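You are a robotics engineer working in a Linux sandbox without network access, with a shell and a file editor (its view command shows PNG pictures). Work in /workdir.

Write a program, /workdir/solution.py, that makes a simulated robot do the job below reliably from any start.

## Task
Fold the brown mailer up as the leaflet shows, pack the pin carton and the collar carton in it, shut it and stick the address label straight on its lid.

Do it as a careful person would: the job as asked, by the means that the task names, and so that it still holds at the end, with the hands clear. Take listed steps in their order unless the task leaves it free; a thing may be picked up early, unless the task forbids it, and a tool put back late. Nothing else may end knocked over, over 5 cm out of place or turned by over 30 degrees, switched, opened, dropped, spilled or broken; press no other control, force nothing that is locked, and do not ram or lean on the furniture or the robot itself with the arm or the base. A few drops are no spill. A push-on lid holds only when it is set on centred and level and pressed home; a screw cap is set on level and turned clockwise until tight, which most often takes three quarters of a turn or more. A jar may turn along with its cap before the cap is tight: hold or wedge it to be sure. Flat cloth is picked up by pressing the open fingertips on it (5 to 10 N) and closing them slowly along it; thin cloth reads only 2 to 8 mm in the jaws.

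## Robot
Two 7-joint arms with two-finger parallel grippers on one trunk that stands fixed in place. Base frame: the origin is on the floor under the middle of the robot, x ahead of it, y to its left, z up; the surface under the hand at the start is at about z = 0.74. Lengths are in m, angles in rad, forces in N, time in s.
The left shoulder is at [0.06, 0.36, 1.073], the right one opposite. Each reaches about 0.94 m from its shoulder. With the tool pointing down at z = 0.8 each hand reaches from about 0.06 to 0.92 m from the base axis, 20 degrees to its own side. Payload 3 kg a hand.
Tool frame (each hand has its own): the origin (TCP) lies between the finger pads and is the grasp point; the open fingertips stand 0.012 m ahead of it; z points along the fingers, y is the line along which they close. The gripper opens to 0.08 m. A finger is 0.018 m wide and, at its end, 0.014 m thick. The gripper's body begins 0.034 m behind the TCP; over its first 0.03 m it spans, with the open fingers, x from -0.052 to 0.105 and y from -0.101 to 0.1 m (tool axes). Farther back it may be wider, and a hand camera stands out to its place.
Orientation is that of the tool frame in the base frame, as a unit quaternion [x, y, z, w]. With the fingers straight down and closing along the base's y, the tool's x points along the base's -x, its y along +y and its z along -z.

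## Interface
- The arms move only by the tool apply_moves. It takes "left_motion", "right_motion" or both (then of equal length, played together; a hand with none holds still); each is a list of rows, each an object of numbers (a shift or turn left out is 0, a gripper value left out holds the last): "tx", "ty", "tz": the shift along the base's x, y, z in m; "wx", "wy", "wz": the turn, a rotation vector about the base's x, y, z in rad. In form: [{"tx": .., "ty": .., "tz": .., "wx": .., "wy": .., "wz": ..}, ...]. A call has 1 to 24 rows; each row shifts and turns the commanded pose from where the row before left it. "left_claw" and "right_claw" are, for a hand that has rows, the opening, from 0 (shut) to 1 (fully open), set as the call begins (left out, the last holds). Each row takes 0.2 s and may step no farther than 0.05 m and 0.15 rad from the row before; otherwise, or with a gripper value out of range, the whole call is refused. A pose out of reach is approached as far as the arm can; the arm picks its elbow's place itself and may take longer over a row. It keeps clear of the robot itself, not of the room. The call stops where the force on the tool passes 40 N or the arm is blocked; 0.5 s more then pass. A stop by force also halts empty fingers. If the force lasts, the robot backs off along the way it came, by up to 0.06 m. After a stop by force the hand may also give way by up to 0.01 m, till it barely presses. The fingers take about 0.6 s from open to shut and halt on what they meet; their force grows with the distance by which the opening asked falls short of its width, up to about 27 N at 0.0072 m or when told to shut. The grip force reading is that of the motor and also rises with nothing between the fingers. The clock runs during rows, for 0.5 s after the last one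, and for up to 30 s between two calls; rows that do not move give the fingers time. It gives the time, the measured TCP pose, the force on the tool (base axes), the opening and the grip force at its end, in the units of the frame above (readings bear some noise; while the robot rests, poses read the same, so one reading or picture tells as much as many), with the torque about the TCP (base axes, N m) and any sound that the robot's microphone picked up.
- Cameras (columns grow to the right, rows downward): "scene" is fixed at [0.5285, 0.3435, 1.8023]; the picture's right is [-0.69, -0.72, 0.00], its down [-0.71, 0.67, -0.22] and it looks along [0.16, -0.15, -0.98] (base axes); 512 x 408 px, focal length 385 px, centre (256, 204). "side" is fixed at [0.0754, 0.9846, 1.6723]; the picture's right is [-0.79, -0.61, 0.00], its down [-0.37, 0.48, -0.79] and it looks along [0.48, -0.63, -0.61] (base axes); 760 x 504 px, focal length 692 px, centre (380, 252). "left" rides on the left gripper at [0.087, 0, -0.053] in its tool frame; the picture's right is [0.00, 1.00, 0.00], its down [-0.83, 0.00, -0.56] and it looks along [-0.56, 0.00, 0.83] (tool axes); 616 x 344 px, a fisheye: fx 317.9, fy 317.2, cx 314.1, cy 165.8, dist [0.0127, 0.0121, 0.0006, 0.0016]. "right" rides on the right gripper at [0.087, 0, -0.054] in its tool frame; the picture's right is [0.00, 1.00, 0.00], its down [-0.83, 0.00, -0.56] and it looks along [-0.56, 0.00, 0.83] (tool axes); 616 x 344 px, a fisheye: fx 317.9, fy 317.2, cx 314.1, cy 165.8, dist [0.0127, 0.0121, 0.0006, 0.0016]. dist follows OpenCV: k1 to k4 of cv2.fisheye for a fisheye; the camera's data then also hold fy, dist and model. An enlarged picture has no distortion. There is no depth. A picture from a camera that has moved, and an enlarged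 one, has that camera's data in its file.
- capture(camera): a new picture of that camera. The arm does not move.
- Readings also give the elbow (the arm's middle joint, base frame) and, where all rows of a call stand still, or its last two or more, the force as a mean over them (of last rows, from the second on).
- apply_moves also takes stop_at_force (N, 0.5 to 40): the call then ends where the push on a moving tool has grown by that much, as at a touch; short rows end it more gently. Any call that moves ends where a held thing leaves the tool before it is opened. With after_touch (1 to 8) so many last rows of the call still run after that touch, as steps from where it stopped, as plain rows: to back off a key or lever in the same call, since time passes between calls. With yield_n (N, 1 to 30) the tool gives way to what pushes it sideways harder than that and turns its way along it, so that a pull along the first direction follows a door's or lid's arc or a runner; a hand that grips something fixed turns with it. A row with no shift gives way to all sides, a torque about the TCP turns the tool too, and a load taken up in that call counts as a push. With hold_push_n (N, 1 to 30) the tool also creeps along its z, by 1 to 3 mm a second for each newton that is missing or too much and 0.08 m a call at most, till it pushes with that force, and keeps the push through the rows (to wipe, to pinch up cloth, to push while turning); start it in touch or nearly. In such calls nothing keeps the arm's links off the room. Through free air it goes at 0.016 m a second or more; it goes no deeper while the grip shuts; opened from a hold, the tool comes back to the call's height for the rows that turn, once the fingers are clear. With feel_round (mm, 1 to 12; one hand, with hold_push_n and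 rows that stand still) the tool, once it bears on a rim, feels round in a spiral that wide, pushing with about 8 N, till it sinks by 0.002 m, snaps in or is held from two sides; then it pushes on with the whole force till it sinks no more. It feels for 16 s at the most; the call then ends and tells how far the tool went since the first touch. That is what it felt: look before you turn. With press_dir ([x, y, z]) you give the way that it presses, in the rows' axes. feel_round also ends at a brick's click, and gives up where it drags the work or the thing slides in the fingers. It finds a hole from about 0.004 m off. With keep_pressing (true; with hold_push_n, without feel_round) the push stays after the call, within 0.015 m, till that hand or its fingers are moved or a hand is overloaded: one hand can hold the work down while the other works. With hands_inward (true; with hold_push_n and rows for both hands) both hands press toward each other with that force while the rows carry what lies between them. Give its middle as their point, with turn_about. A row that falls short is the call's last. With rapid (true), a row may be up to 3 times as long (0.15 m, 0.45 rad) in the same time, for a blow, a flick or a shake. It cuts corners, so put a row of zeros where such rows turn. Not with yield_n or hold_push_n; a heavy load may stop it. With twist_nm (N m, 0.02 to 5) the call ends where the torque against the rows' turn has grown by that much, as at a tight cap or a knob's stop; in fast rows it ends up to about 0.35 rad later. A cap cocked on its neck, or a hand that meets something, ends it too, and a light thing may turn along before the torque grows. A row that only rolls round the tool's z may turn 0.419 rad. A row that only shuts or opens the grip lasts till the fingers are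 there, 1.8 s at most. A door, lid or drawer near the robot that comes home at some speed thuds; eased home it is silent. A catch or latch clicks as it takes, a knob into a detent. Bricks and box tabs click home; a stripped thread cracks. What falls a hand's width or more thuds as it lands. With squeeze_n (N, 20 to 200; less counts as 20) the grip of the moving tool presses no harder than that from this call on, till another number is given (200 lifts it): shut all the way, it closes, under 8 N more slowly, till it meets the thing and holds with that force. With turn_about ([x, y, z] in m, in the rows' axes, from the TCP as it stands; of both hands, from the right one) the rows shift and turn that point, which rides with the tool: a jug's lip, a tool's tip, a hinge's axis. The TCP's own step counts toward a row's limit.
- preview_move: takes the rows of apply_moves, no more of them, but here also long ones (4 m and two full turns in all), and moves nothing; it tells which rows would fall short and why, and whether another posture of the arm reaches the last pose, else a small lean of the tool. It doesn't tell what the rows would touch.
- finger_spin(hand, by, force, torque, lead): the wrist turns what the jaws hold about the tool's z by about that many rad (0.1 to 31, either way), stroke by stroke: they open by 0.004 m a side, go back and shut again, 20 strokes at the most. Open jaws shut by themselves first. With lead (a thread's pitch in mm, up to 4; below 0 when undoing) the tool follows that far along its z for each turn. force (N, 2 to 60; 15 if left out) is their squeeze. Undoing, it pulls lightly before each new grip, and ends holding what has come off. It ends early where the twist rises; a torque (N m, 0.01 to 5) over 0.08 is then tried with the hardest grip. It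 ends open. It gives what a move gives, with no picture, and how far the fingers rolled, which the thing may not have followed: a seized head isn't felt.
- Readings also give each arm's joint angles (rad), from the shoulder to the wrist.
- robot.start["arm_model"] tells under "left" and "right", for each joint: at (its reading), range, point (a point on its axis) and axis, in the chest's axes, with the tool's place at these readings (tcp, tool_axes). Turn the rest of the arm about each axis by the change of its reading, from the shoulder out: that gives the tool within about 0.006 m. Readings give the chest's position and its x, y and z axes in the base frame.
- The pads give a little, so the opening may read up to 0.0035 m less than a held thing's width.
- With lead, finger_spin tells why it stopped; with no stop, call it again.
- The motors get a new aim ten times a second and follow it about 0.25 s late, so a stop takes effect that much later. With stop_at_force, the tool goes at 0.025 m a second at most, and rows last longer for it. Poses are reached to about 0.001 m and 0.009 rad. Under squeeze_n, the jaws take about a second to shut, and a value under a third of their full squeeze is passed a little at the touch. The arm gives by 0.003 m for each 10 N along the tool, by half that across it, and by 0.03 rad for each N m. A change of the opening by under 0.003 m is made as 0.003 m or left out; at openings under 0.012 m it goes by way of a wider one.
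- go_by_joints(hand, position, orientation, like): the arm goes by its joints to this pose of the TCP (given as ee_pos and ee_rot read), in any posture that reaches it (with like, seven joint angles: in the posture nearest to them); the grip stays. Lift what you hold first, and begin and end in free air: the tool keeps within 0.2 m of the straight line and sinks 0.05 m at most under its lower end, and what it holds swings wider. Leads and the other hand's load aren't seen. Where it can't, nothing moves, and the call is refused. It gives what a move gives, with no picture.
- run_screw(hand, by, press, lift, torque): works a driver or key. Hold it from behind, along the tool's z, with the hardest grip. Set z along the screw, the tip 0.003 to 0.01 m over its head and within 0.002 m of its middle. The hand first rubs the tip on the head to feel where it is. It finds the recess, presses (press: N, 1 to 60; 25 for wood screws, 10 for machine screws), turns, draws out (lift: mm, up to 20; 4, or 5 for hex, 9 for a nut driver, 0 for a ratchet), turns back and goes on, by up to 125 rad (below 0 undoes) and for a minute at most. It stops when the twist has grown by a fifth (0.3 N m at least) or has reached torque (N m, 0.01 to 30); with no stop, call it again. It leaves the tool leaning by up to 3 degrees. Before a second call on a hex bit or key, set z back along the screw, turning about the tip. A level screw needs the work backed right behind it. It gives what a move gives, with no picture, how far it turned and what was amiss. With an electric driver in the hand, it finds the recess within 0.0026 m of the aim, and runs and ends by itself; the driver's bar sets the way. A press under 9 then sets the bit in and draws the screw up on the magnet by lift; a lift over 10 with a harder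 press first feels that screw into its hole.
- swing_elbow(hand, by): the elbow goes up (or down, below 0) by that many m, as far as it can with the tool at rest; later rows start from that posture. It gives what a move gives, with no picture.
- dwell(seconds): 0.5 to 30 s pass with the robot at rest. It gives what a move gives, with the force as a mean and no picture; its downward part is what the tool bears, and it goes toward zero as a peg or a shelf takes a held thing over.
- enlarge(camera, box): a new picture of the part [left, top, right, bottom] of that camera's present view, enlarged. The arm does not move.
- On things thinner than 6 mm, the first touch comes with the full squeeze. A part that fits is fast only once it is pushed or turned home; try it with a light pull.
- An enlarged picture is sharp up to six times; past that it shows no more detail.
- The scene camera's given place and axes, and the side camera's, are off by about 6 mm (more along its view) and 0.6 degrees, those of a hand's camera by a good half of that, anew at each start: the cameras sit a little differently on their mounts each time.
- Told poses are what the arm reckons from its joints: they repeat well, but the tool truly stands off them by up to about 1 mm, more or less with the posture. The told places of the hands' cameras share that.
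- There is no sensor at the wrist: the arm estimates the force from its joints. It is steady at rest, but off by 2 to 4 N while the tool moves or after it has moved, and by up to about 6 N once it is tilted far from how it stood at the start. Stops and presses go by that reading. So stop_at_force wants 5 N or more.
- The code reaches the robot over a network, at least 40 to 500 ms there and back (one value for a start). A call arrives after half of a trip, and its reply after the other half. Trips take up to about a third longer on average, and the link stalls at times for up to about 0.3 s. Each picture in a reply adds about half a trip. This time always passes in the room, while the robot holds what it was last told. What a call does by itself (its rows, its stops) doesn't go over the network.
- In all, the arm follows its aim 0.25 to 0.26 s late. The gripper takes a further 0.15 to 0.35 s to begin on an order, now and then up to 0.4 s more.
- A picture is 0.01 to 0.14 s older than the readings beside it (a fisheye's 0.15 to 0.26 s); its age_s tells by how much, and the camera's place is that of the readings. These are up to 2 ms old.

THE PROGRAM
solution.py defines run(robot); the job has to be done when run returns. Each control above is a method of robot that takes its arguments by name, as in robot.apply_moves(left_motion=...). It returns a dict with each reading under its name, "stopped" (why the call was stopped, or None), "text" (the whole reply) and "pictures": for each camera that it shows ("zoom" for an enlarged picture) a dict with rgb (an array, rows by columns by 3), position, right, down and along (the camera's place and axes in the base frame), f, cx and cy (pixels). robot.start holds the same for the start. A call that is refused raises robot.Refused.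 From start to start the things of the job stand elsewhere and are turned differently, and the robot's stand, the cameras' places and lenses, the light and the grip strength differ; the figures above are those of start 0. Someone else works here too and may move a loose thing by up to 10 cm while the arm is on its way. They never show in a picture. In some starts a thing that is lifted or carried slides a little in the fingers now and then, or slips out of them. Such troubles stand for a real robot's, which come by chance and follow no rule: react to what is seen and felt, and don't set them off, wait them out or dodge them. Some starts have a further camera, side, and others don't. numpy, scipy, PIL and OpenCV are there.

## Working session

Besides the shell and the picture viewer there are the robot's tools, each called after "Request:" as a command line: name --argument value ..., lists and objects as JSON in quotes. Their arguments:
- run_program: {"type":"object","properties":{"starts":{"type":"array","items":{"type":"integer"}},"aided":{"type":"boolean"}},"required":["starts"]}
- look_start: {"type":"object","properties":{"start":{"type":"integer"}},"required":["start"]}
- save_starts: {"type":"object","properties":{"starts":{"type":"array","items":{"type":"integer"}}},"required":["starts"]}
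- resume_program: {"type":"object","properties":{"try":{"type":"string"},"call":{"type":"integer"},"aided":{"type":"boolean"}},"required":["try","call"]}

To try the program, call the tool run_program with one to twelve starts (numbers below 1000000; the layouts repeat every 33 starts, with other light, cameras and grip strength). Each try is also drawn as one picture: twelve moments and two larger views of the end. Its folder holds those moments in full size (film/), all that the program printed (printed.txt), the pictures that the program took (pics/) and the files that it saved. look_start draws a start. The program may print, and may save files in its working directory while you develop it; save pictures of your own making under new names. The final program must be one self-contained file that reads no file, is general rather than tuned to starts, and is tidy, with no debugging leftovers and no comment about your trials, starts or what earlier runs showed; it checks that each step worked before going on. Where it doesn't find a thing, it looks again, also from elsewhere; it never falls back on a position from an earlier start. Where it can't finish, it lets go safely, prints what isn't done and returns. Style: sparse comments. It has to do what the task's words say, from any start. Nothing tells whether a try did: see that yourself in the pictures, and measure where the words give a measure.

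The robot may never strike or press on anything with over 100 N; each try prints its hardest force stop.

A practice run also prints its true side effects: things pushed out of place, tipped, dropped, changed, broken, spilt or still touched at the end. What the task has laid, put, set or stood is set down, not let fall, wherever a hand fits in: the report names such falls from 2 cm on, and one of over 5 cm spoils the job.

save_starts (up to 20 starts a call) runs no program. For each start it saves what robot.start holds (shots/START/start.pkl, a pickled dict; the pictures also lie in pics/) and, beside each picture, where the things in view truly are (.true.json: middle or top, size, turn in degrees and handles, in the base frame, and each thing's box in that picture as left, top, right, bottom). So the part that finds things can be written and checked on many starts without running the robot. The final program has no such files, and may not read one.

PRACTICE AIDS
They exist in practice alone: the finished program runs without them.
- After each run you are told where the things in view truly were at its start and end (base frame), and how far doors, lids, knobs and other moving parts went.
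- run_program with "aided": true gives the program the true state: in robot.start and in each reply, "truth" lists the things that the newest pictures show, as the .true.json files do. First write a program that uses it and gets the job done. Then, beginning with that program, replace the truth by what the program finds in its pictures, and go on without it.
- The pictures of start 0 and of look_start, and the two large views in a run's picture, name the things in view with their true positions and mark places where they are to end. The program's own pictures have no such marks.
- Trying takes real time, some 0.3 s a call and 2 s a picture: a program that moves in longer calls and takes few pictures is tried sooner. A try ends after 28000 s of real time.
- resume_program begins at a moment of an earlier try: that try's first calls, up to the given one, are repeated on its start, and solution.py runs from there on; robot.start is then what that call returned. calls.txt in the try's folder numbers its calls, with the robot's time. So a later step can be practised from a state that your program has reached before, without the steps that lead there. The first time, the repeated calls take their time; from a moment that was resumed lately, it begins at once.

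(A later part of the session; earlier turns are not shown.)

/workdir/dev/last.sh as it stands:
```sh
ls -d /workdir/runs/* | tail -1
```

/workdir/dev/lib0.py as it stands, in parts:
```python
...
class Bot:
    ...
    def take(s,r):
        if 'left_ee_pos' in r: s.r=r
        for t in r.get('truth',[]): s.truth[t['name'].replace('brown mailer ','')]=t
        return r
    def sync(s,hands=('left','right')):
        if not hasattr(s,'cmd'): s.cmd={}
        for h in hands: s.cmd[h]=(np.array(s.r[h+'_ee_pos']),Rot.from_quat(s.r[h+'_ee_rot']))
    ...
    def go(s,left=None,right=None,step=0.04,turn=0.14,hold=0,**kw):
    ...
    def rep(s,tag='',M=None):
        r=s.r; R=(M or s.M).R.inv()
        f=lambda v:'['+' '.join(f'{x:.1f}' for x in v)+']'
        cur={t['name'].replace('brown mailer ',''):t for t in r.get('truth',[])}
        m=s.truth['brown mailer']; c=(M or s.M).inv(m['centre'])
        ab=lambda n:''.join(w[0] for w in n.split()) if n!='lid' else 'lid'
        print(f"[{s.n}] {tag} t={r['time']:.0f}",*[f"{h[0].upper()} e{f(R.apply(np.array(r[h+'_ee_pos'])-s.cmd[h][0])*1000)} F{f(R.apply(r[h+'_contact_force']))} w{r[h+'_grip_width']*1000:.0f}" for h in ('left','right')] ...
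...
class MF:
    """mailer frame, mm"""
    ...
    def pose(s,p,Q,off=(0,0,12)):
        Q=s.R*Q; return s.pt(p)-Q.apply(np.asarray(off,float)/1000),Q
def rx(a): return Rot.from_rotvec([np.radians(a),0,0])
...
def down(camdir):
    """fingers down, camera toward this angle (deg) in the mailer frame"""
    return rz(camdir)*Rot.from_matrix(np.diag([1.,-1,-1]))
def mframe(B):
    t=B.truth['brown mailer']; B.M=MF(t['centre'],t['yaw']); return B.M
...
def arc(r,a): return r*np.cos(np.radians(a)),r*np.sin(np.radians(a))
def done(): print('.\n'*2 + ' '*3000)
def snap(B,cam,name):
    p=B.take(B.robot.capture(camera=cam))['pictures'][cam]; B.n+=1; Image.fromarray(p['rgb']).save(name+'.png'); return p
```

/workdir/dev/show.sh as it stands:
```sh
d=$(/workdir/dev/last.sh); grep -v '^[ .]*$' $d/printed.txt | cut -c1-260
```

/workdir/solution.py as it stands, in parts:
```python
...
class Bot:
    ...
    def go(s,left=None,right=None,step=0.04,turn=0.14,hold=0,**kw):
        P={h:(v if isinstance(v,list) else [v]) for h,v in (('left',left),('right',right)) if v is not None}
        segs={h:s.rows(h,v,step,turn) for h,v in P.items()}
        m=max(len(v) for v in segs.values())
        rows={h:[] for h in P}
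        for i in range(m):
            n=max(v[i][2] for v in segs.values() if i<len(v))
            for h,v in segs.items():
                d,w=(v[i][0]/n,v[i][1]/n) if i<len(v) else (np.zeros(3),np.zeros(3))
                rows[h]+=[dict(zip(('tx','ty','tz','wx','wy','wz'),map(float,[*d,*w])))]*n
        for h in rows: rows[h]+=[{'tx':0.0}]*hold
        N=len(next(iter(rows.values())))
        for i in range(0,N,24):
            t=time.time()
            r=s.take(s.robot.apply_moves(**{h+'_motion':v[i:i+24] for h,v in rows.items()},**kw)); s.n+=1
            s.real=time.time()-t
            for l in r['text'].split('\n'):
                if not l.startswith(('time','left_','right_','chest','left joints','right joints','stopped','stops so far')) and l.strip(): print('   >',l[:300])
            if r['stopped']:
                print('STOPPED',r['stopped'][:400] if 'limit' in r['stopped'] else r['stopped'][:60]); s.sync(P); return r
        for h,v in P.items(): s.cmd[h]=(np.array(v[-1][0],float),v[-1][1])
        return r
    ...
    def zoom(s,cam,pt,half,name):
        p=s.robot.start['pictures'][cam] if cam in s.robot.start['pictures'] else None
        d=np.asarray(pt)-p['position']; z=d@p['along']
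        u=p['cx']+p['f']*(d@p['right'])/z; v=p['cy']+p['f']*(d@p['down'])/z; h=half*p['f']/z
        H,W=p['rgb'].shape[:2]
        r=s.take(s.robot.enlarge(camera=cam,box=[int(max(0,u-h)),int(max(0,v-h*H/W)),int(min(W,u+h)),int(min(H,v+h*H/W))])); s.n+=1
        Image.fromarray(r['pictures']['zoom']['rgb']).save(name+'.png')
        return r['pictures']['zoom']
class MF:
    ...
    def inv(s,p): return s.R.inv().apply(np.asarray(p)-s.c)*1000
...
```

View /workdir/dev/a.png

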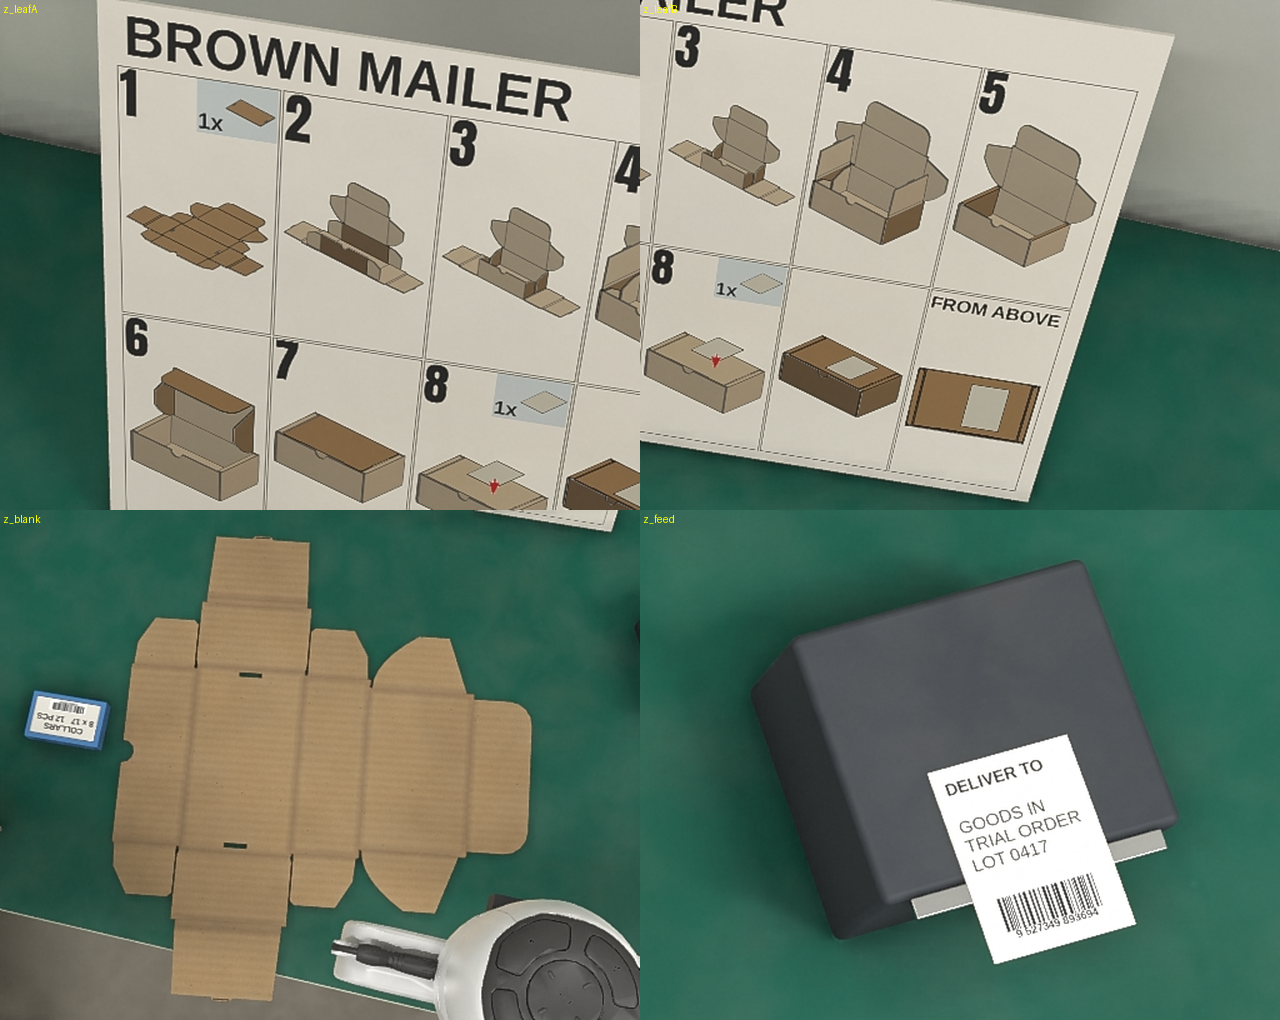

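```bash
cd /workdir; cat >> dev/lib0.py <<'EOF'
def press(B,h,n=25,rows=10):
    return B.go(**{h:B.cmd[h]},hold=rows,hold_push_n=n,keep_pressing=True,press_dir=[0,0,-1])
def lift(B,h,dz=0.04):
    p,Q=B.cmd[h]; B.go(**{h:(p+[0,0,dz],Q)},step=0.015,hold=2); B.sync([h])
EOF
cat > dev/e7.py <<'EOF'
def run(robot):
    B=Bot(robot); M=mframe(B)
    def P(r,a,lean):
        u,v=arc(r,a); s,c=np.sin(np.radians(a)),np.cos(np.radians(a))
        return M.pose([0,-51.4-u-1.5*s,1.5+v-1.5*c],rx(lean)*down(-90),(-9,0,12))
    lean=lambda a: np.interp(a,[0,30,60,90,150],[30,30,50,55,25])
    B.go(left=[P(70,22,30),P(58,26,30)],step=0.005)
    def sweep(a,b,tag,hold=2):
        B.go(left=[P(np.interp(x,[26,50],[58,52]),x,lean(x)) for x in np.linspace(a,b,int(abs(b-a)/5)+2)],step=0.02,hold=hold); B.rep(tag)
    sweep(26,110,'110'); sweep(110,48,'back')
    for t in (5,30,30):
        sweep(48,110,'110',0); B.take(robot.dwell(seconds=t)); sweep(110,48,f'back after {t}')
    B.take(robot.dwell(seconds=30)); B.rep('rest')
    lift(B,'right')
    QH=rx(-40)*down(90)
    B.go(right=M.pose([0,85,30],QH)); B.go(right=M.pose([0,85,12],QH),step=0.01); press(B,'right'); B.rep('press')
    Q=down(-90)
    def reverse(ys):
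        B.go(left=M.pose([0,-110,90],rx(30)*Q),left_claw=0); B.go(left=M.pose([0,-35,90],rx(10)*Q)); B.go(left=M.pose([0,-35,45],rx(10)*Q))
        for a in ys:
            u,v=arc(52,a); s,c=np.sin(np.radians(a)),np.cos(np.radians(a))
            B.go(left=M.pose([0,-51.4-u+1.5*s,1.5+v+1.5*c],Q,(9,0,12)),step=0.01,hold=2); B.rep(f'out {a}')
            B.go(left=M.pose([0,-35,45],rx(10)*Q),step=0.01,hold=2); B.rep('in')
        B.go(left=M.pose([0,-35,90],rx(10)*Q)); B.go(left=M.pose([0,-125,90],rx(30)*Q),left_claw=0.6); B.go(left=P(75,30,30)); B.go(left=P(58,35,lean(35)))
    sweep(48,135,'135'); sweep(135,150,'150'); sweep(150,160,'160'); sweep(160,165,'165'); snap(B,'left','c0')
    sweep(165,60,'back')
    reverse([70,55,40,25])
    sweep(35,120,'120'); sweep(120,50,'back')
    done()
EOF
cat dev/lib0.py dev/e7.py > solution.py
```

```text
(no output)
```

Request:
resume_program --try "013_start20" --call 29 --aided true

```text
start 20: the program ran to its end; ended at 247 s after 41 calls; force stops 0; side effects: pk box back is still touched; pk box lid is still touched; picture: runs/016_start20/film.png
truly, at the start (base frame, m): brown mailer middle [0.579, 0.04, 0.741], turned -162.0 degrees; pin carton middle [0.508, 0.348, 0.75], turned -19.0 degrees; brown mailer inside top [0.581, 0.036, 0.743], turned -162.0 degrees; collar carton middle [0.666, 0.304, 0.749], turned 103.0 degrees; address label middle [0.598, -0.353, 0.815], turned -55.0 degrees; brown mailer right lid wing middle [0.536, -0.148, 0.741], turned to 0.0 degrees (shut 90.0, open 0.0); brown mailer right back ear middle [0.503, -0.071, 0.741], turned to 0.0 degrees (shut 90.0, open 0.0); brown mailer lid middle [0.631, -0.116, 0.741], turned to -0.0 degrees (shut 90.0,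 open 0.0); brown mailer back wall middle [0.605, -0.039, 0.741], turned to -0.0 degrees (shut 90.0, open 0.0); brown mailer tuck flap middle [0.655, -0.19, 0.741], turned to -0.0 degrees (shut 90.0, open 0.0); brown mailer right outer wall middle [0.465, 0.002, 0.741], turned to -0.0 degrees (shut 90.0, open 0.0); brown mailer right wall top middle [0.432, -0.009, 0.741], turned to -0.0 degrees (shut 90.0, open 0.0); brown mailer right inner wall middle [0.4, -0.019, 0.741], turned to -0.0 degrees (shut 90.0, open 0.0); label feeder middle [0.634, -0.327, 0.777], turned -55.0 degrees; brown mailer left lid wing middle [0.726, -0.085, 0.741], turned to 0.0 degrees (shut 90.0, open 0.0); brown mailer front wall middle [0.553, 0.118, 0.741], turned to 0.0 degrees (shut 90.0, open 0.0)
truly, at the end (base frame, m): brown mailer middle [0.583, 0.039, 0.742], turned -162.0 degrees; pin carton middle [0.508, 0.348, 0.75], turned -19.0 degrees; brown mailer inside top [0.584, 0.035, 0.743], turned -162.0 degrees; collar carton middle [0.666, 0.304, 0.749], turned 103.0 degrees; address label middle [0.598, -0.353, 0.815], turned -55.0 degrees; brown mailer back wall middle [0.609, -0.041, 0.741], turned to 0.2 degrees (shut 90.0, open 0.0); brown mailer front wall middle [0.564, 0.098, 0.771], turned to 69.8 degrees (shut 90.0, open 0.0); brown mailer lid middle [0.634, -0.118, 0.741], turned to -0.0 degrees (shut 90.0, open 0.0); brown mailer left back ear middle [0.71, -0.006, 0.742], turned to 0.0 degrees (shut 90.0, open 0.0); brown mailer right back ear middle [0.506, -0.072, 0.742], turned to 0.1 degrees (shut 90.0, open 0.0); brown mailer right front ear middle [0.461, 0.069, 0.768], turned to -13.1 degrees (shut 90.0, open 0.0); brown mailer left front ear middle [0.664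, 0.135, 0.768], turned to -13.1 degrees (shut 90.0, open 0.0); brown mailer left lid wing middle [0.729, -0.087, 0.741], turned to 0.1 degrees (shut 90.0, open 0.0); brown mailer right lid wing middle [0.539, -0.149, 0.741], turned to 0.1 degrees (shut 90.0, open 0.0); brown mailer left outer wall middle [0.697, 0.076, 0.742], turned to 0.0 degrees (shut 90.0, open 0.0); brown mailer tuck flap middle [0.658, -0.192, 0.741], turned to 0.2 degrees (shut 90.0, open 0.0)
truly, parts that move: brown mailer right lid wing turns from 90 (shut) to 0 (open) degrees: 0 at the start, 0 to 0.1 on the way, 0.1 at the end; brown mailer right back ear turns from 90 (shut) to 0 (open) degrees: 0 at the start, 0 to 0.1 on the way, 0.1 at the end; brown mailer lid turns from 90 (shut) to 0 (open) degrees: -0 at the start, -0.1 to -0 on the way, -0 at the end; brown mailer back wall turns from 90 (shut) to 0 (open) degrees: -0 at the start, -0 to 3.8 on the way, 0.2 at the end; brown mailer tuck flap turns from 90 (shut) to 0 (open) degrees: -0 at the start, -0 to 0.2 on the way, 0.2 at the end; brown mailer right outer wall turns from 90 (shut) to 0 (open) degrees: -0 at the start, -0 to 0.1 on the way, 0 at the end; brown mailer right wall top turns from 90 (shut) to 0 (open) degrees: -0 at the start, -0 to -0 on the way, -0 at the end; brown mailer right inner wall turns from 90 (shut) to 0 (open) degrees: -0 at the start, -0 to -0 on the way, -0 at the end
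```

```bash
cd /workdir; bash dev/show.sh
```

```text
[2] 110 t=65 L e[-0.3 -0.1 0.5] F[-0.4 -4.5 1.5] w48 R e[-0.1 0.0 0.0] F[3.6 2.0 25.0] w48 M 0,0,1 0 t0 fw=110
[3] back t=69 L e[-0.5 0.3 0.5] F[-0.3 0.8 2.0] w48 R e[-0.2 0.1 0.0] F[3.7 2.2 24.8] w48 M 0,0,1 0 t0 fw=56
[4] 110 t=72 L e[-0.4 -0.5 -0.2] F[-0.2 -4.8 2.4] w48 R e[-0.2 -0.0 0.0] F[3.9 2.7 24.8] w48 M 0,0,1 0 t0 fw=110
[5] back after 5 t=82 L e[-0.3 0.5 0.1] F[-0.2 0.5 0.7] w48 R e[-0.3 -0.0 0.0] F[3.3 2.1 24.9] w48 M 0,0,1 0 t0 fw=63
[6] 110 t=85 L e[-0.2 -0.3 0.1] F[-1.0 -2.4 2.7] w48 R e[-0.3 -0.1 0.0] F[2.7 1.2 24.6] w48 M 0,0,1 0 t0 fw=110
[7] back after 30 t=120 L e[-0.7 -0.0 -0.0] F[0.1 0.6 1.1] w48 R e[-0.6 -0.1 0.0] F[2.7 1.9 25.1] w48 M -1,0,1 0 t0 fw=64
[8] 110 t=123 L e[-0.7 -0.8 0.1] F[0.2 -3.4 2.6] w48 R e[-0.6 -0.1 0.0] F[1.6 1.0 23.5] w48 M -1,0,1 0 t0 fw=110
[9] back after 30 t=158 L e[-0.4 0.2 0.4] F[-0.2 0.8 0.7] w48 R e[-0.8 -0.2 0.0] F[1.9 2.3 24.5] w48 M -1,0,1 0 t0 fw=64
[9] rest t=188 L e[-0.4 0.1 0.3] F[-0.2 1.0 0.7] w48 R e[-1.0 -0.3 0.0] F[1.2 1.6 24.3] w48 M -1,0,1 0 t0 fw=64
[13] press t=196 L e[-0.6 -0.3 0.3] F[-0.1 -0.7 1.7] w48 R e[-2.3 -0.9 -3.1] F[5.1 -0.7 23.8] w48 M -1,0,2 0 t0 fw=64
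[14] 135 t=200 L e[-0.9 -0.9 1.0] F[0.1 -5.3 2.1] w48 R e[-2.4 -0.9 -3.1] F[5.7 -0.9 25.8] w48 M -1,0,5 0 t4 bw=4 fw=136 lfe=-1 rfe=-1
[15] 150 t=203 L e[-1.9 -5.8 2.3] F[4.2 -19.8 10.4] w48 R e[-2.9 0.1 -3.2] F[3.6 -0.5 24.3] w48 M -2,1,2 0 t0 fw=144 lfe=-12 rfe=-12
[16] 160 t=204 L e[-1.9 -7.3 6.5] F[6.0 -22.2 18.6] w48 R e[-2.9 0.2 -3.2] F[3.4 -0.2 23.7] w48 M -2,1,1 0 t0 fw=149 lfe=-27 rfe=-27
[17] 165 t=206 L e[-1.9 -7.1 7.6] F[6.7 -23.2 20.7] w48 R e[-2.9 0.2 -3.2] F[3.2 0.2 23.4] w48 M -2,1,1 0 t0 fw=153 lfe=-41 rfe=-41
[20] back t=213 L e[-1.4 0.1 -0.3] F[-0.5 -0.2 1.4] w48 R e[-3.1 0.4 -3.2] F[4.2 0.0 24.8] w48 M -2,1,2 0 t0 fw=88 lfe=-23 rfe=-23
[24] out 70 t=219 L e[-2.2 0.5 -0.7] F[0.3 1.2 0.5] w0 R e[-3.2 0.3 -3.2] F[5.1 -0.5 25.5] w48 M -2,1,2 0 t1 bw=1 fw=68 lfe=-23 rfe=-23
[25] in t=221 L e[-1.5 0.7 -0.9] F[-0.2 -0.6 1.3] w0 R e[-3.2 0.3 -3.2] F[5.1 -0.3 25.4] w48 M -2,1,2 0 t1 fw=71 lfe=-22 rfe=-22
[26] out 55 t=222 L e[-1.8 0.2 -0.4] F[1.0 2.6 0.4] w0 R e[-3.2 0.3 -3.2] F[4.9 -0.4 25.3] w48 M -2,2,4 0 t2 bw=2 fw=49 lfe=-16 rfe=-16
[27] in t=224 L e[-2.0 0.1 -0.5] F[0.9 -1.7 0.1] w0 R e[-3.2 0.3 -3.2] F[5.0 -0.2 25.2] w48 M -2,1,2 0 t0 fw=70 lfe=-16 rfe=-16
[28] out 40 t=226 L e[-2.0 0.6 0.0] F[0.9 2.3 0.9] w0 R e[-3.3 0.4 -3.2] F[4.7 -0.5 25.3] w48 M -2,1,3 0 t1 bw=1 fw=36 lfe=-9 rfe=-9
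[29] in t=228 L e[-1.7 -0.1 -0.6] F[0.0 0.4 -0.2] w0 R e[-3.3 0.4 -3.2] F[4.5 -0.7 25.0] w48 M -2,1,2 0 t0 fw=64 lfe=-16 rfe=-16
[30] out 25 t=231 L e[-1.3 -0.1 -0.8] F[-0.2 1.9 1.0] w0 R e[-3.3 0.4 -3.2] F[4.5 -0.1 25.1] w48 M -2,1,2 0 t0 fw=24 lfe=-2 rfe=-2
[31] in t=233 L e[-1.6 -0.0 -0.6] F[1.0 -1.5 -0.4] w0 R e[-3.3 0.4 -3.2] F[4.9 -0.2 25.2] w48 M -2,1,2 0 t0 fw=53 lfe=-8 rfe=-8
[36] 120 t=243 L e[-1.3 -0.4 0.2] F[-0.6 -1.7 2.3] w48 R e[-3.7 0.2 -3.2] F[4.5 0.1 25.1] w48 M -2,1,3 0 t1 bw=1 fw=119 lfe=-13 rfe=-13
[37] back t=247 L e[-1.4 0.2 -0.5] F[-0.0 0.2 2.2] w48 R e[-3.7 0.2 -3.2] F[4.1 0.1 25.2] w48 M -2,1,2 0 t0 fw=70 lfe=-13 rfe=-13
```

```bash
cd /workdir; cat > dev/e8.py <<'EOF'
def run(robot):
    B=Bot(robot); M=mframe(B); W=MF([0.62,0.04,0],0)
    B.go(right=(np.array([0.5,-0.35,1.0]),B.cmd['right'][1]))
    def probe(Q,z0,tag,pos=(0,0)):
        B.go(left=M.pose([*pos,z0+40],Q),left_claw=0); B.go(left=M.pose([*pos,z0],Q),hold=2)
        r=B.go(left=M.pose([*pos,0],Q),step=0.002,stop_at_force=6)
        p=np.array(r['left_ee_pos'])+Rot.from_quat(r['left_ee_rot']).apply([0,0,0.012])
        print(tag,'tip z above card',round((p[2]-0.743)*1000,1),'F',r['left_contact_force']); lift(B,'left',0.05)
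    for l,z in ((0,15),(35,28),(45,45),(60,70)): probe(rx(l)*down(-90),z,f'cam down {l}',(0,60))
    B.go(left=M.pose([0,60,200],down(-90))); B.go(left=M.pose([0,60,200],down(0))); B.go(left=M.pose([0,60,200],down(90)))
    for l,z in ((50,25),(60,35),(70,45)): probe(rx(l)*down(90),z,f'block down {l}',(0,100))
    B.go(left=M.pose([0,60,200],down(0)))
    for l,z in ((30,30),(45,55)): probe(rx(l)*down(0),z,f'end down {l}',(0,40))
    B.go(left=M.pose([0,0,100],down(0)),left_claw=1)
    for n,a in ((4,20),(8,-20)):
        M=mframe(B)
        B.go(left=M.pose([0,0,8],down(0)))
        B.go(left=B.cmd['left'],hold=8,hold_push_n=n,press_dir=[0,0,-1]); B.rep('press')
        B.go(left=M.pose([0,0,8],down(a)),turn=0.05,hold_push_n=n,press_dir=[0,0,-1]); B.rep(f'turn {a}')
        B.go(left=M.pose([a,0,8],down(a)),step=0.004,hold_push_n=n,press_dir=[0,0,-1]); B.rep(f'shift {a}')
        lift(B,'left')
    done()
EOF
cat dev/lib0.py dev/e8.py > solution.py
```

```text
(no output)
```

Request:
run_program --starts '[20]' --aided true

```text
start 20: the program ran to its end; ended at 101 s after 52 calls; force stops 0; side effects: none; picture: runs/017_start20/film.png
truly, at the start (base frame, m): brown mailer middle [0.579, 0.04, 0.741], turned -162.0 degrees; pin carton middle [0.508, 0.348, 0.75], turned -19.0 degrees; brown mailer inside top [0.581, 0.036, 0.743], turned -162.0 degrees; collar carton middle [0.666, 0.304, 0.749], turned 103.0 degrees; address label middle [0.598, -0.353, 0.815], turned -55.0 degrees; brown mailer right lid wing middle [0.536, -0.148, 0.741], turned to 0.0 degrees (shut 90.0, open 0.0); brown mailer right back ear middle [0.503, -0.071, 0.741], turned to 0.0 degrees (shut 90.0, open 0.0); brown mailer lid middle [0.631, -0.116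, 0.741], turned to -0.0 degrees (shut 90.0, open 0.0); brown mailer back wall middle [0.605, -0.039, 0.741], turned to -0.0 degrees (shut 90.0, open 0.0); brown mailer tuck flap middle [0.655, -0.19, 0.741], turned to -0.0 degrees (shut 90.0, open 0.0); brown mailer right outer wall middle [0.465, 0.002, 0.741], turned to -0.0 degrees (shut 90.0, open 0.0); brown mailer right wall top middle [0.432, -0.009, 0.741], turned to -0.0 degrees (shut 90.0, open 0.0); brown mailer right inner wall middle [0.4, -0.019, 0.741], turned to -0.0 degrees (shut 90.0, open 0.0); label feeder middle [0.634, -0.327, 0.777], turned -55.0 degrees; brown mailer left lid wing middle [0.726, -0.085, 0.741], turned to 0.0 degrees (shut 90.0, open 0.0); brown mailer front wall middle [0.553, 0.118, 0.741], turned to 0.0 degrees (shut 90.0, open 0.0)
truly, at the end (base frame, m): brown mailer middle [0.58, 0.04, 0.742], turned -162.0 degrees; pin carton middle [0.508, 0.348, 0.75], turned -19.0 degrees; brown mailer inside top [0.581, 0.036, 0.743], turned -162.0 degrees; collar carton middle [0.666, 0.304, 0.749], turned 103.0 degrees; address label middle [0.598, -0.353, 0.815], turned -55.0 degrees; brown mailer front wall middle [0.554, 0.118, 0.742], turned to 0.1 degrees (shut 90.0, open 0.0); brown mailer back wall middle [0.606, -0.039, 0.742], turned to 0.0 degrees (shut 90.0, open 0.0); brown mailer left outer wall middle [0.694, 0.077, 0.742], turned to 0.0 degrees (shut 90.0, open 0.0); brown mailer left back ear middle [0.708, -0.004, 0.742], turned to 0.1 degrees (shut 90.0, open 0.0); brown mailer left front ear middle [0.657, 0.151, 0.742], turned to 0.0 degrees (shut 90.0, open 0.0); brown mailer right outer wall middle [0.466, 0.002, 0.742], turned to 0.1 degrees (shut 90.0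, open 0.0); brown mailer left wall top middle [0.727, 0.088, 0.742], turned to -0.0 degrees (shut 90.0, open 0.0); brown mailer right back ear middle [0.503, -0.071, 0.742], turned to 0.1 degrees (shut 90.0, open 0.0); brown mailer right front ear middle [0.453, 0.083, 0.742], turned to 0.0 degrees (shut 90.0, open 0.0); brown mailer lid middle [0.632, -0.117, 0.742], turned to -0.0 degrees (shut 90.0, open 0.0); brown mailer right wall top middle [0.433, -0.009, 0.742], turned to -0.0 degrees (shut 90.0, open 0.0)
truly, parts that move: brown mailer right lid wing turns from 90 (shut) to 0 (open) degrees: 0 at the start, 0 to 0 on the way, 0 at the end; brown mailer right back ear turns from 90 (shut) to 0 (open) degrees: 0 at the start, 0 to 0.1 on the way, 0.1 at the end; brown mailer lid turns from 90 (shut) to 0 (open) degrees: -0 at the start, -0.1 to 0.1 on the way, -0 at the end; brown mailer back wall turns from 90 (shut) to 0 (open) degrees: -0 at the start, -0 to 0.1 on the way, 0 at the end; brown mailer tuck flap turns from 90 (shut) to 0 (open) degrees: -0 at the start, -0 to -0 on the way, -0 at the end; brown mailer right outer wall turns from 90 (shut) to 0 (open) degrees: -0 at the start, -0 to 0.1 on the way, 0.1 at the end; brown mailer right wall top turns from 90 (shut) to 0 (open) degrees: -0 at the start, -0 to -0 on the way, -0 at the end; brown mailer right inner wall turns from 90 (shut) to 0 (open) degrees: -0 at the start, -0 to -0 on the way, -0 at the end
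```

```bash
cd /workdir; bash dev/show.sh | grep -v STOPPED
```

```text
cam down 0 tip z above card 0.1 F [1.0, -0.7, 1.6]
cam down 35 tip z above card 5.2 F [0.0, 0.9, 2.1]
cam down 45 tip z above card 23.8 F [0.9, -0.1, 2.9]
cam down 60 tip z above card 52.4 F [2.0, 0.8, 3.8]
block down 50 tip z above card 6.9 F [1.0, -0.2, 2.9]
block down 60 tip z above card 15.9 F [0.6, 0.8, 4.4]
block down 70 tip z above card 28.8 F [1.0, 0.6, 5.2]
end down 30 tip z above card 6.8 F [-1.1, -0.7, 3.4]
end down 45 tip z above card 33.5 F [0.8, -0.2, 2.9]
[44] press t=87 L e[0.6 0.4 -4.9] F[0.6 -0.6 4.2] w80 R e[-0.5 -0.5 -0.1] F[-0.9 -0.0 -0.4] w80 M 0,0,1 0 t0 
[45] turn 20 t=89 L e[-0.2 0.2 -4.9] F[-1.3 2.2 2.7] w80 R e[-0.5 -0.5 -0.1] F[-0.9 0.2 -1.1] w80 M -1,0,1 0 t0 
[46] shift 20 t=90 L e[-0.8 -0.6 -4.7] F[-3.5 0.3 2.6] w80 R e[-0.6 -0.4 -0.1] F[-0.6 -0.2 -0.8] w80 M 2,0,1 0 t0 
[49] press t=96 L e[0.1 0.7 -4.9] F[3.5 -0.0 7.6] w79 R e[-0.4 -0.5 -0.1] F[-0.6 -1.2 -0.9] w80 M 0,0,1 0 t0 
[50] turn -20 t=98 L e[-0.2 1.0 -4.9] F[-1.1 -1.2 6.4] w80 R e[-0.4 -0.5 -0.1] F[-0.6 -1.2 -0.2] w80 M 0,0,1 -1 t0 
[51] shift -20 t=99 L e[1.0 0.1 -4.9] F[7.5 -0.0 9.8] w79 R e[-0.3 -0.5 0.0] F[-0.2 -1.2 0.1] w80 M -3,0,1 -1 t0 
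```

```bash
cd /workdir; mkdir -p src; cat > src/a_motion.py <<'EOF'
import math

import cv2
import numpy as np
from scipy.optimize import least_squares
from scipy.spatial.transform import Rotation as Rot

HANDS = ("left", "right")
OTHER = {"left": "right", "right": "left"}

# Points of the hand in the tool frame (mm).
TIP = (0, 0, 12)
TIP_AHEAD = (-9, 0, 12)  # fingertip edge on the side away from the camera
TIP_BEHIND = (9, 0, 12)


class Failed(Exception):
    pass


def cos(a):
    return math.cos(math.radians(a))


def sin(a):
    return math.sin(math.radians(a))


def wrap(a):
    return (a + 180) % 360 - 180


def rot(axis, a):
    return Rot.from_euler(axis, a, degrees=True)


def hand_rot(camera, lean=0.0, towards=None):
    """Fingers down, camera at this bearing, wrist leant towards a bearing (the camera's by default)."""
    towards = camera if towards is None else towards
    tilt = Rot.from_rotvec(math.radians(lean) * np.array([-sin(towards), cos(towards), 0]))
    return tilt * rot("z", camera) * rot("x", 180)


class Frame:
    """A level frame on the table; all lengths in this program are in mm, angles in degrees."""

    def __init__(self, x, y, z, yaw):
        self.origin = np.array([x, y, z], float)
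        self.yaw = yaw
        self.rot = rot("z", yaw)

    def point(self, p):
        return self.origin + self.rot.apply(np.asarray(p, float))

    def local(self, p):
        return self.rot.inv().apply(np.asarray(p, float) - self.origin)

    def pose(self, p, q, at=TIP):
        """The tool pose that puts the hand's point `at` on p."""
        q = self.rot * q
        return self.point(p) - q.apply(np.asarray(at, float)), q


class Arms:
    def __init__(self, robot):
        self.robot = robot
        self.last = robot.start
        self.aim = {}
        self.sync(*HANDS)

    def pose(self, hand):
        return np.array(self.last[hand + "_ee_pos"]) * 1000, Rot.from_quat(self.last[hand + "_ee_rot"])

    def at(self, hand, point=TIP):
        p, q = self.pose(hand)
        return p + q.apply(np.asarray(point, float))

    def force(self, hand):
        return np.array(self.last[hand + "_contact_force"])

    def width(self, hand):
        return self.last[hand + "_grip_width"] * 1000

    def sync(self, *hands):
        for hand in hands:
            self.aim[hand] = self.pose(hand)

    def rows(self, paths, speed, spin):
        rows = {hand: [] for hand in paths}
        now = dict(self.aim)
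        for i in range(max(map(len, paths.values()))):
            steps = {}
            for hand, path in paths.items():
                p, q = path[min(i, len(path) - 1)]
                steps[hand] = np.r_[(p - now[hand][0]) / 1000, (q * now[hand][1].inv()).as_rotvec()]
                now[hand] = (p, q)
            seconds = max(max(1000 * np.linalg.norm(s[:3]) / speed, math.degrees(np.linalg.norm(s[3:])) / spin)
                          for s in steps.values())
            n = max(1, math.ceil(seconds / 0.2 - 1e-6))
            for hand, s in steps.items():
                rows[hand] += [dict(zip(("tx", "ty", "tz", "wx", "wy", "wz"), map(float, s / n)))] * n
        return rows, now

    def move(self, paths, speed=200, spin=40, rest=0, jaws=None, **options):
        """Runs each hand through its poses. False if the move was stopped."""
        paths = {hand: path if isinstance(path, list) else [path] for hand, path in paths.items()}
        rows, end = self.rows(paths, speed, spin)
        for hand, opening in (jaws or {}).items():
            options[hand + "_claw"] = float(np.clip(opening / 80, 0, 1))
        rows = {hand: r + [{"tx": 0.0}] * rest for hand, r in rows.items()}
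        for i in range(0, len(next(iter(rows.values()))), 24):
            chunk = {hand + "_motion": r[i:i + 24] for hand, r in rows.items()}
            self.last = self.robot.apply_moves(**chunk, **options)
            if self.last["stopped"]:
                self.sync(*paths)
                return False
        self.aim = end
        return True

    def shifted(self, hand, by):
        p, q = self.aim[hand]
        return p + by, q

    def grip(self, hand, opening, rest=4):
        self.move({hand: self.aim[hand]}, rest=rest, jaws={hand: opening})
        return self.width(hand)

    def wait(self, seconds):
        self.last = self.robot.dwell(seconds=seconds)

    def touch_down(self, hand, depth):
        """Sinks until the hand touches something. False if it doesn't within this depth."""
        return not self.move({hand: self.shifted(hand, [0, 0, -depth])}, speed=10, stop_at_force=6)

    def press(self, hand, force=25):
        self.move({hand: self.aim[hand]}, rest=8, hold_push_n=force, keep_pressing=True, press_dir=[0, 0, -1])

    def rise(self, hand, by):
        self.move({hand: self.shifted(hand, [0, 0, by])}, speed=100, rest=1)
        self.sync(hand)
EOF
cat > src/dbg.py <<'EOF'


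# ---- dev only
from PIL import Image
TRUTH = {}
class Spy:
    def __init__(s, robot):
        s._r = robot; s.start = robot.start; s.Refused = robot.Refused; s.n = 0; s._take(robot.start)
    def _take(s, r):
        for t in r.get('truth', []): TRUTH[t['name'].replace('brown mailer ', '')] = dict(t, n=s.n)
    def __getattr__(s, k):
        f = getattr(s._r, k)
        def g(**kw):
            r = f(**kw); s.n += 1; s._take(r)
            if r.get('stopped') and 'stop_at_force' not in kw: print(f'  [{s.n}] STOPPED', r['stopped'][:150])
            if k == 'apply_moves':
                for l in r['text'].split('\n'):
                    if l.strip() and not l.startswith(('time', 'left_', 'right_', 'chest', 'left joints', 'right joints', 'stopped', 'stops so far')): print(f'   [{s.n}]>', l[:200])
            return r
        return g
def true_frame():
    t = TRUTH['brown mailer']; return Frame(t['centre'][0] * 1000, t['centre'][1] * 1000, 740, t['yaw'])
def rep(A, M, tag='', only=None):
    R = M.rot.inv(); f = lambda v: '[' + ' '.join(f'{x:.0f}' for x in v) + ']'
    m = TRUTH['brown mailer']; c = M.local(np.array(m['centre']) * 1000)
    ab = lambda n: ''.join(w[0] for w in n.split()) if n != 'lid' else 'lid'
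    hs = [f"{h[0].upper()} e{f(R.apply(A.pose(h)[0] - A.aim[h][0]))} F{f(R.apply(A.force(h)))} w{A.width(h):.0f}" for h in HANDS]
    ang = ' '.join(f"{ab(n)}={t['now']:.0f}{'' if t['n'] == A.robot.n else '?'}" for n, t in sorted(TRUTH.items()) if 'now' in t and abs(t['now']) > 1.5 and (only is None or ab(n) in only.split()))
    print(f"[{A.robot.n}] {tag} t={A.last['time']:.0f}", *hs, f"M {c[0]:.0f},{c[1]:.0f},{c[2]:.0f} {wrap(m['yaw'] - M.yaw):.0f} t{m['tilt']}", ang)
def snap(A, cam, name):
    p = A.robot.capture(camera=cam)['pictures'][cam]; Image.fromarray(p['rgb']).save(name + '.png'); return p
CAMS = {}
def zoom(A, cam, pt, half, name):
    if cam not in CAMS: CAMS[cam] = A.robot.capture(camera=cam)['pictures'][cam]
    p = CAMS[cam]; d = np.asarray(pt) / 1000 - p['position']; z = d @ p['along']
    u = p['cx'] + p['f'] * (d @ p['right']) / z; v = p['cy'] + p['f'] * (d @ p['down']) / z; h = half / 1000 * p['f'] / z
    H, W = p['rgb'].shape[:2]
    r = A.robot.enlarge(camera=cam, box=[int(max(0, u - h)), int(max(0, v - h * H / W)), int(min(W, u + h)), int(min(H, v + h * H / W))])
    Image.fromarray(r['pictures']['zoom']['rgb']).save(name + '.png')
def done(): print('.\n' * 2 + ' ' * 3000)
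EOF
cat > src/w1.py <<'EOF'


def lift_edge(A, hand, M, hinge, length, pose_at):
    """Raises a flat panel by friction on its cut edge, until the fingertips are under it.

    pose_at(out, z, lean) is the pose with the fingertips' edge that far out from the box's middle.
    """
    def on_arc(r, a, lean, z0):
        return pose_at(hinge + r * cos(a), z0 + r * sin(a), lean)

    A.move({hand: pose_at(hinge + length + 6, 6, 0)}, speed=100, rest=1)
    A.sync(hand)
    A.touch_down(hand, 12)
    z0 = M.local(A.at(hand))[2] + 0.8
    A.move({hand: on_arc(length + 4, 0, 0, z0)}, speed=10)
    A.move({hand: on_arc(length - 5, 0, 0, z0)}, speed=10, rest=1); rep(A, M, f'push z0={z0:.1f}')
    A.move({hand: [on_arc(length - 5, a, 0, z0) for a in (5, 10, 15)]}, speed=15); rep(A, M, 'up')
    A.move({hand: [on_arc(length + 8, 15, 0, z0), on_arc(length + 6, 1, 10, z0)]}, speed=40); rep(A, M, 'off')
    A.move({hand: [on_arc(length - 5, 1, 10, z0), on_arc(length - 7, 10, 15, z0), on_arc(length - 10, 20, 25, z0),
                   on_arc(length - 13, 28, 30, z0)]}, speed=20); rep(A, M, 'under')


def fold_front(A, M):
    def pose_at(out, z, lean):
        return M.pose([0, -out, z], hand_rot(-90, lean), TIP_AHEAD)

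    def behind(a):
        r, lean = 50, np.interp(a, [30, 60, 90, 150], [30, 45, 50, 35])
        return pose_at(51.4 + r * cos(a) + 1.5 * sin(a), 1.5 + r * sin(a) - 1.5 * cos(a), lean)

    hold = lambda z: M.pose([0, 44, z], hand_rot(90, 30), TIP_BEHIND)
    A.move({"left": hold(100), "right": pose_at(125, 100, 0)}, jaws={"left": 60, "right": 48})
    A.move({"left": hold(8)}); A.touch_down("left", 10); A.press("left"); rep(A, M, 'hold')
    lift_edge(A, "right", M, 51.4, 62.6, pose_at)
    A.move({"right": [behind(a) for a in range(40, 141, 10)]}, speed=40); rep(A, M, '140')
    A.move({"right": [behind(a) for a in range(143, 165, 3)]}, speed=15); A.wait(4); rep(A, M, '164')
    A.move({"right": [behind(a) for a in range(160, 69, -10)]}, speed=40); rep(A, M, 'back')
    A.move({"right": [pose_at(100, 60, 40), pose_at(110, 130, 0)]})
    A.rise("left", 100); rep(A, M, 'free')


def fold_back(A, M):
    def pose_at(out, z, lean):
        return M.pose([0, out, z], hand_rot(90, lean), TIP_AHEAD)

    def behind(a):
        r, lean = 52, np.interp(a, [90, 150], [50, 35])
        return pose_at(51.4 + r * cos(a) + 1.5 * sin(a), 1.5 + r * sin(a) - 1.5 * cos(a), lean)

    hold = lambda z: M.pose([-156, 0, z], hand_rot(180, 30), TIP_BEHIND)
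    A.move({"left": pose_at(280, 100, 0), "right": hold(130)}, jaws={"left": 40, "right": 70})
    A.move({"right": hold(8)}); A.touch_down("right", 10); A.press("right", 30); rep(A, M, 'hold')
    lift_edge(A, "left", M, 214.2, 55.8, pose_at)
    for y, z, lean in ((242, 49, 35), (220, 101, 40), (168, 156, 45), (119, 179, 50), (95, 110, 52), (70, 55, 52)):
        A.move({"left": pose_at(y, z, lean)}, speed=60); rep(A, M, f'{y},{z}', 'bw lid tf')
    A.move({"left": [behind(a) for a in range(80, 141, 10)]}, speed=40); rep(A, M, '140')
    A.move({"left": [behind(a) for a in range(143, 165, 3)]}, speed=15); A.wait(4); rep(A, M, '164')
    zoom(A, 'side', M.point([0, 0, 50]), 250, 'z0')
    A.move({"left": [behind(a) for a in range(160, 69, -10)]}, speed=40); rep(A, M, 'back')
    A.move({"left": [pose_at(170, 70, 45), pose_at(200, 150, 0)]})
    A.rise("right", 100); rep(A, M, 'free')
    zoom(A, 'side', M.point([0, 0, 50]), 250, 'z1')


def run(robot):
    A = Arms(Spy(robot)); M = true_frame()
    fold_front(A, M)
    fold_back(A, true_frame())
    done()
EOF
cat src/a_motion.py src/dbg.py src/w1.py > solution.py; python3 -c "
from PIL import Image
Image.open('shots/8/pics/000_scene.png').resize((1024,816)).save('dev/a.png')"
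```

```text
(no output)
```

View /workdir/dev/a.png

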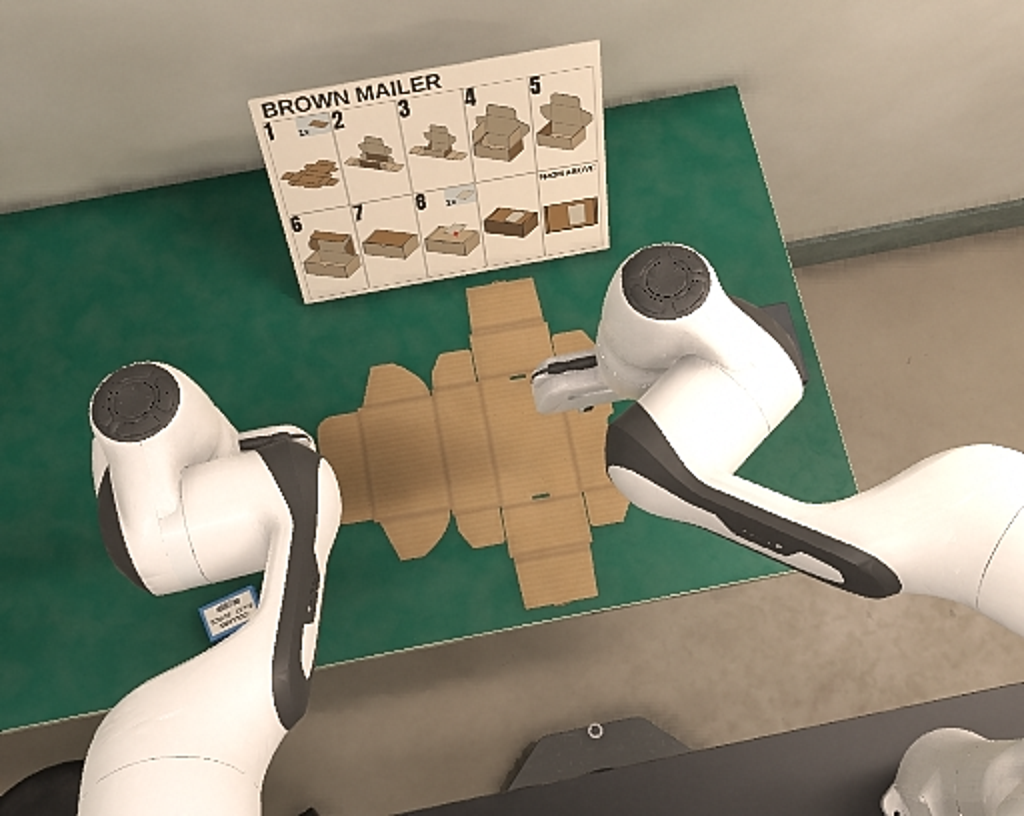

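Request:
run_program --starts '[8]' --aided true

```text
start 8: the program ran to its end; ended at 109 s after 44 calls; force stops 2, the hardest at 47 N; side effects: none; picture: runs/018_start8/film.png
truly, at the start (base frame, m): brown mailer middle [0.588, 0.051, 0.741], turned -1.0 degrees; pin carton middle [0.532, 0.484, 0.75], turned -138.0 degrees; brown mailer inside top [0.588, 0.055, 0.743], turned -1.0 degrees; collar carton middle [0.434, 0.456, 0.749], turned 104.0 degrees; address label middle [0.576, -0.245, 0.815], turned -90.0 degrees; brown mailer left front ear middle [0.479, -0.029, 0.741], turned to -0.0 degrees (shut 90.0, open 0.0); brown mailer tuck flap middle [0.592, 0.293, 0.741], turned to -0.0 degrees (shut 90.0, open 0.0); brown mailer front wall middle [0.587, -0.031, 0.741], turned to 0.0 degrees (shut 90.0, open 0.0); brown mailer left outer wall middle [0.468, 0.053, 0.741], turned to -0.0 degrees (shut 90.0, open 0.0); brown mailer left wall top middle [0.433, 0.054, 0.741], turned to -0.0 degrees (shut 90.0, open 0.0); brown mailer left lid wing middle [0.49, 0.217, 0.741], turned to 0.0 degrees (shut 90.0, open 0.0); brown mailer lid middle [0.59, 0.216, 0.741], turned to -0.0 degrees (shut 90.0, open 0.0); brown mailer left inner wall middle [0.399, 0.054, 0.741], turned to -0.0 degrees (shut 90.0, open 0.0); brown mailer right front ear middle [0.694, -0.032, 0.741], turned to -0.0 degrees (shut 90.0, open 0.0); brown mailer left back ear middle [0.482, 0.134, 0.741], turned to 0.0 degrees (shut 90.0, open 0.0); label feeder middle [0.621, -0.245, 0.777], turned -90.0 degrees
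truly, at the end (base frame, m): brown mailer middle [0.588, 0.051, 0.742], turned -1.0 degrees; pin carton middle [0.532, 0.484, 0.75], turned -138.0 degrees; brown mailer inside top [0.588, 0.055, 0.743], turned -1.0 degrees; collar carton middle [0.434, 0.456, 0.749], turned 104.0 degrees; address label middle [0.575, -0.246, 0.815], turned -89.0 degrees; brown mailer left wall top middle [0.433, 0.054, 0.742], turned to -0.7 degrees (shut 90.0, open 0.0); brown mailer left inner wall middle [0.399, 0.055, 0.742], turned to 0.7 degrees (shut 90.0, open 0.0); brown mailer left outer wall middle [0.468, 0.054, 0.742], turned to 0.0 degrees (shut 90.0, open 0.0); brown mailer left back ear middle [0.482, 0.135, 0.742], turned to 0.1 degrees (shut 90.0, open 0.0); brown mailer left front ear middle [0.479, -0.028, 0.742], turned to 0.0 degrees (shut 90.0, open 0.0); brown mailer tuck flap middle [0.594, 0.293, 0.742], turned to 0.3 degrees (shut 90.0, open 0.0); brown mailer lid middle [0.592, 0.215, 0.742], turned to 0.1 degrees (shut 90.0, open 0.0); brown mailer left lid wing middle [0.492, 0.217, 0.742], turned to 0.0 degrees (shut 90.0, open 0.0); brown mailer right lid wing middle [0.692, 0.213, 0.742], turned to 0.0 degrees (shut 90.0, open 0.0); brown mailer back wall middle [0.59, 0.134, 0.742], turned to -0.0 degrees (shut 90.0, open 0.0); brown mailer front wall middle [0.586, -0.032, 0.742], turned to 0.1 degrees (shut 90.0, open 0.0)
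truly, parts that move: brown mailer left front ear turns from 90 (shut) to 0 (open) degrees: -0 at the start, -0 to -0 on the way, 0 at the end; brown mailer tuck flap turns from 90 (shut) to 0 (open) degrees: -0 at the start, -0 to 0.6 on the way, 0.3 at the end; brown mailer front wall turns from 90 (shut) to 0 (open) degrees: 0 at the start, 0 to 8.8 on the way, 0.1 at the end; brown mailer left outer wall turns from 90 (shut) to 0 (open) degrees: -0 at the start, -0.1 to 0.2 on the way, 0 at the end; brown mailer left wall top turns from 90 (shut) to 0 (open) degrees: -0 at the start, -0.8 to -0 on the way, -0.7 at the end; brown mailer left lid wing turns from 90 (shut) to 0 (open) degrees: 0 at the start, 0 to 0 on the way, 0 at the end; brown mailer lid turns from 90 (shut) to 0 (open) degrees: -0 at the start, -0 to 3.1 on the way, 0.1 at the end; brown mailer left inner wall turns from 90 (shut) to 0 (open) degrees: -0 at the start, -0 to 1 on the way, 0.7 at the end
```

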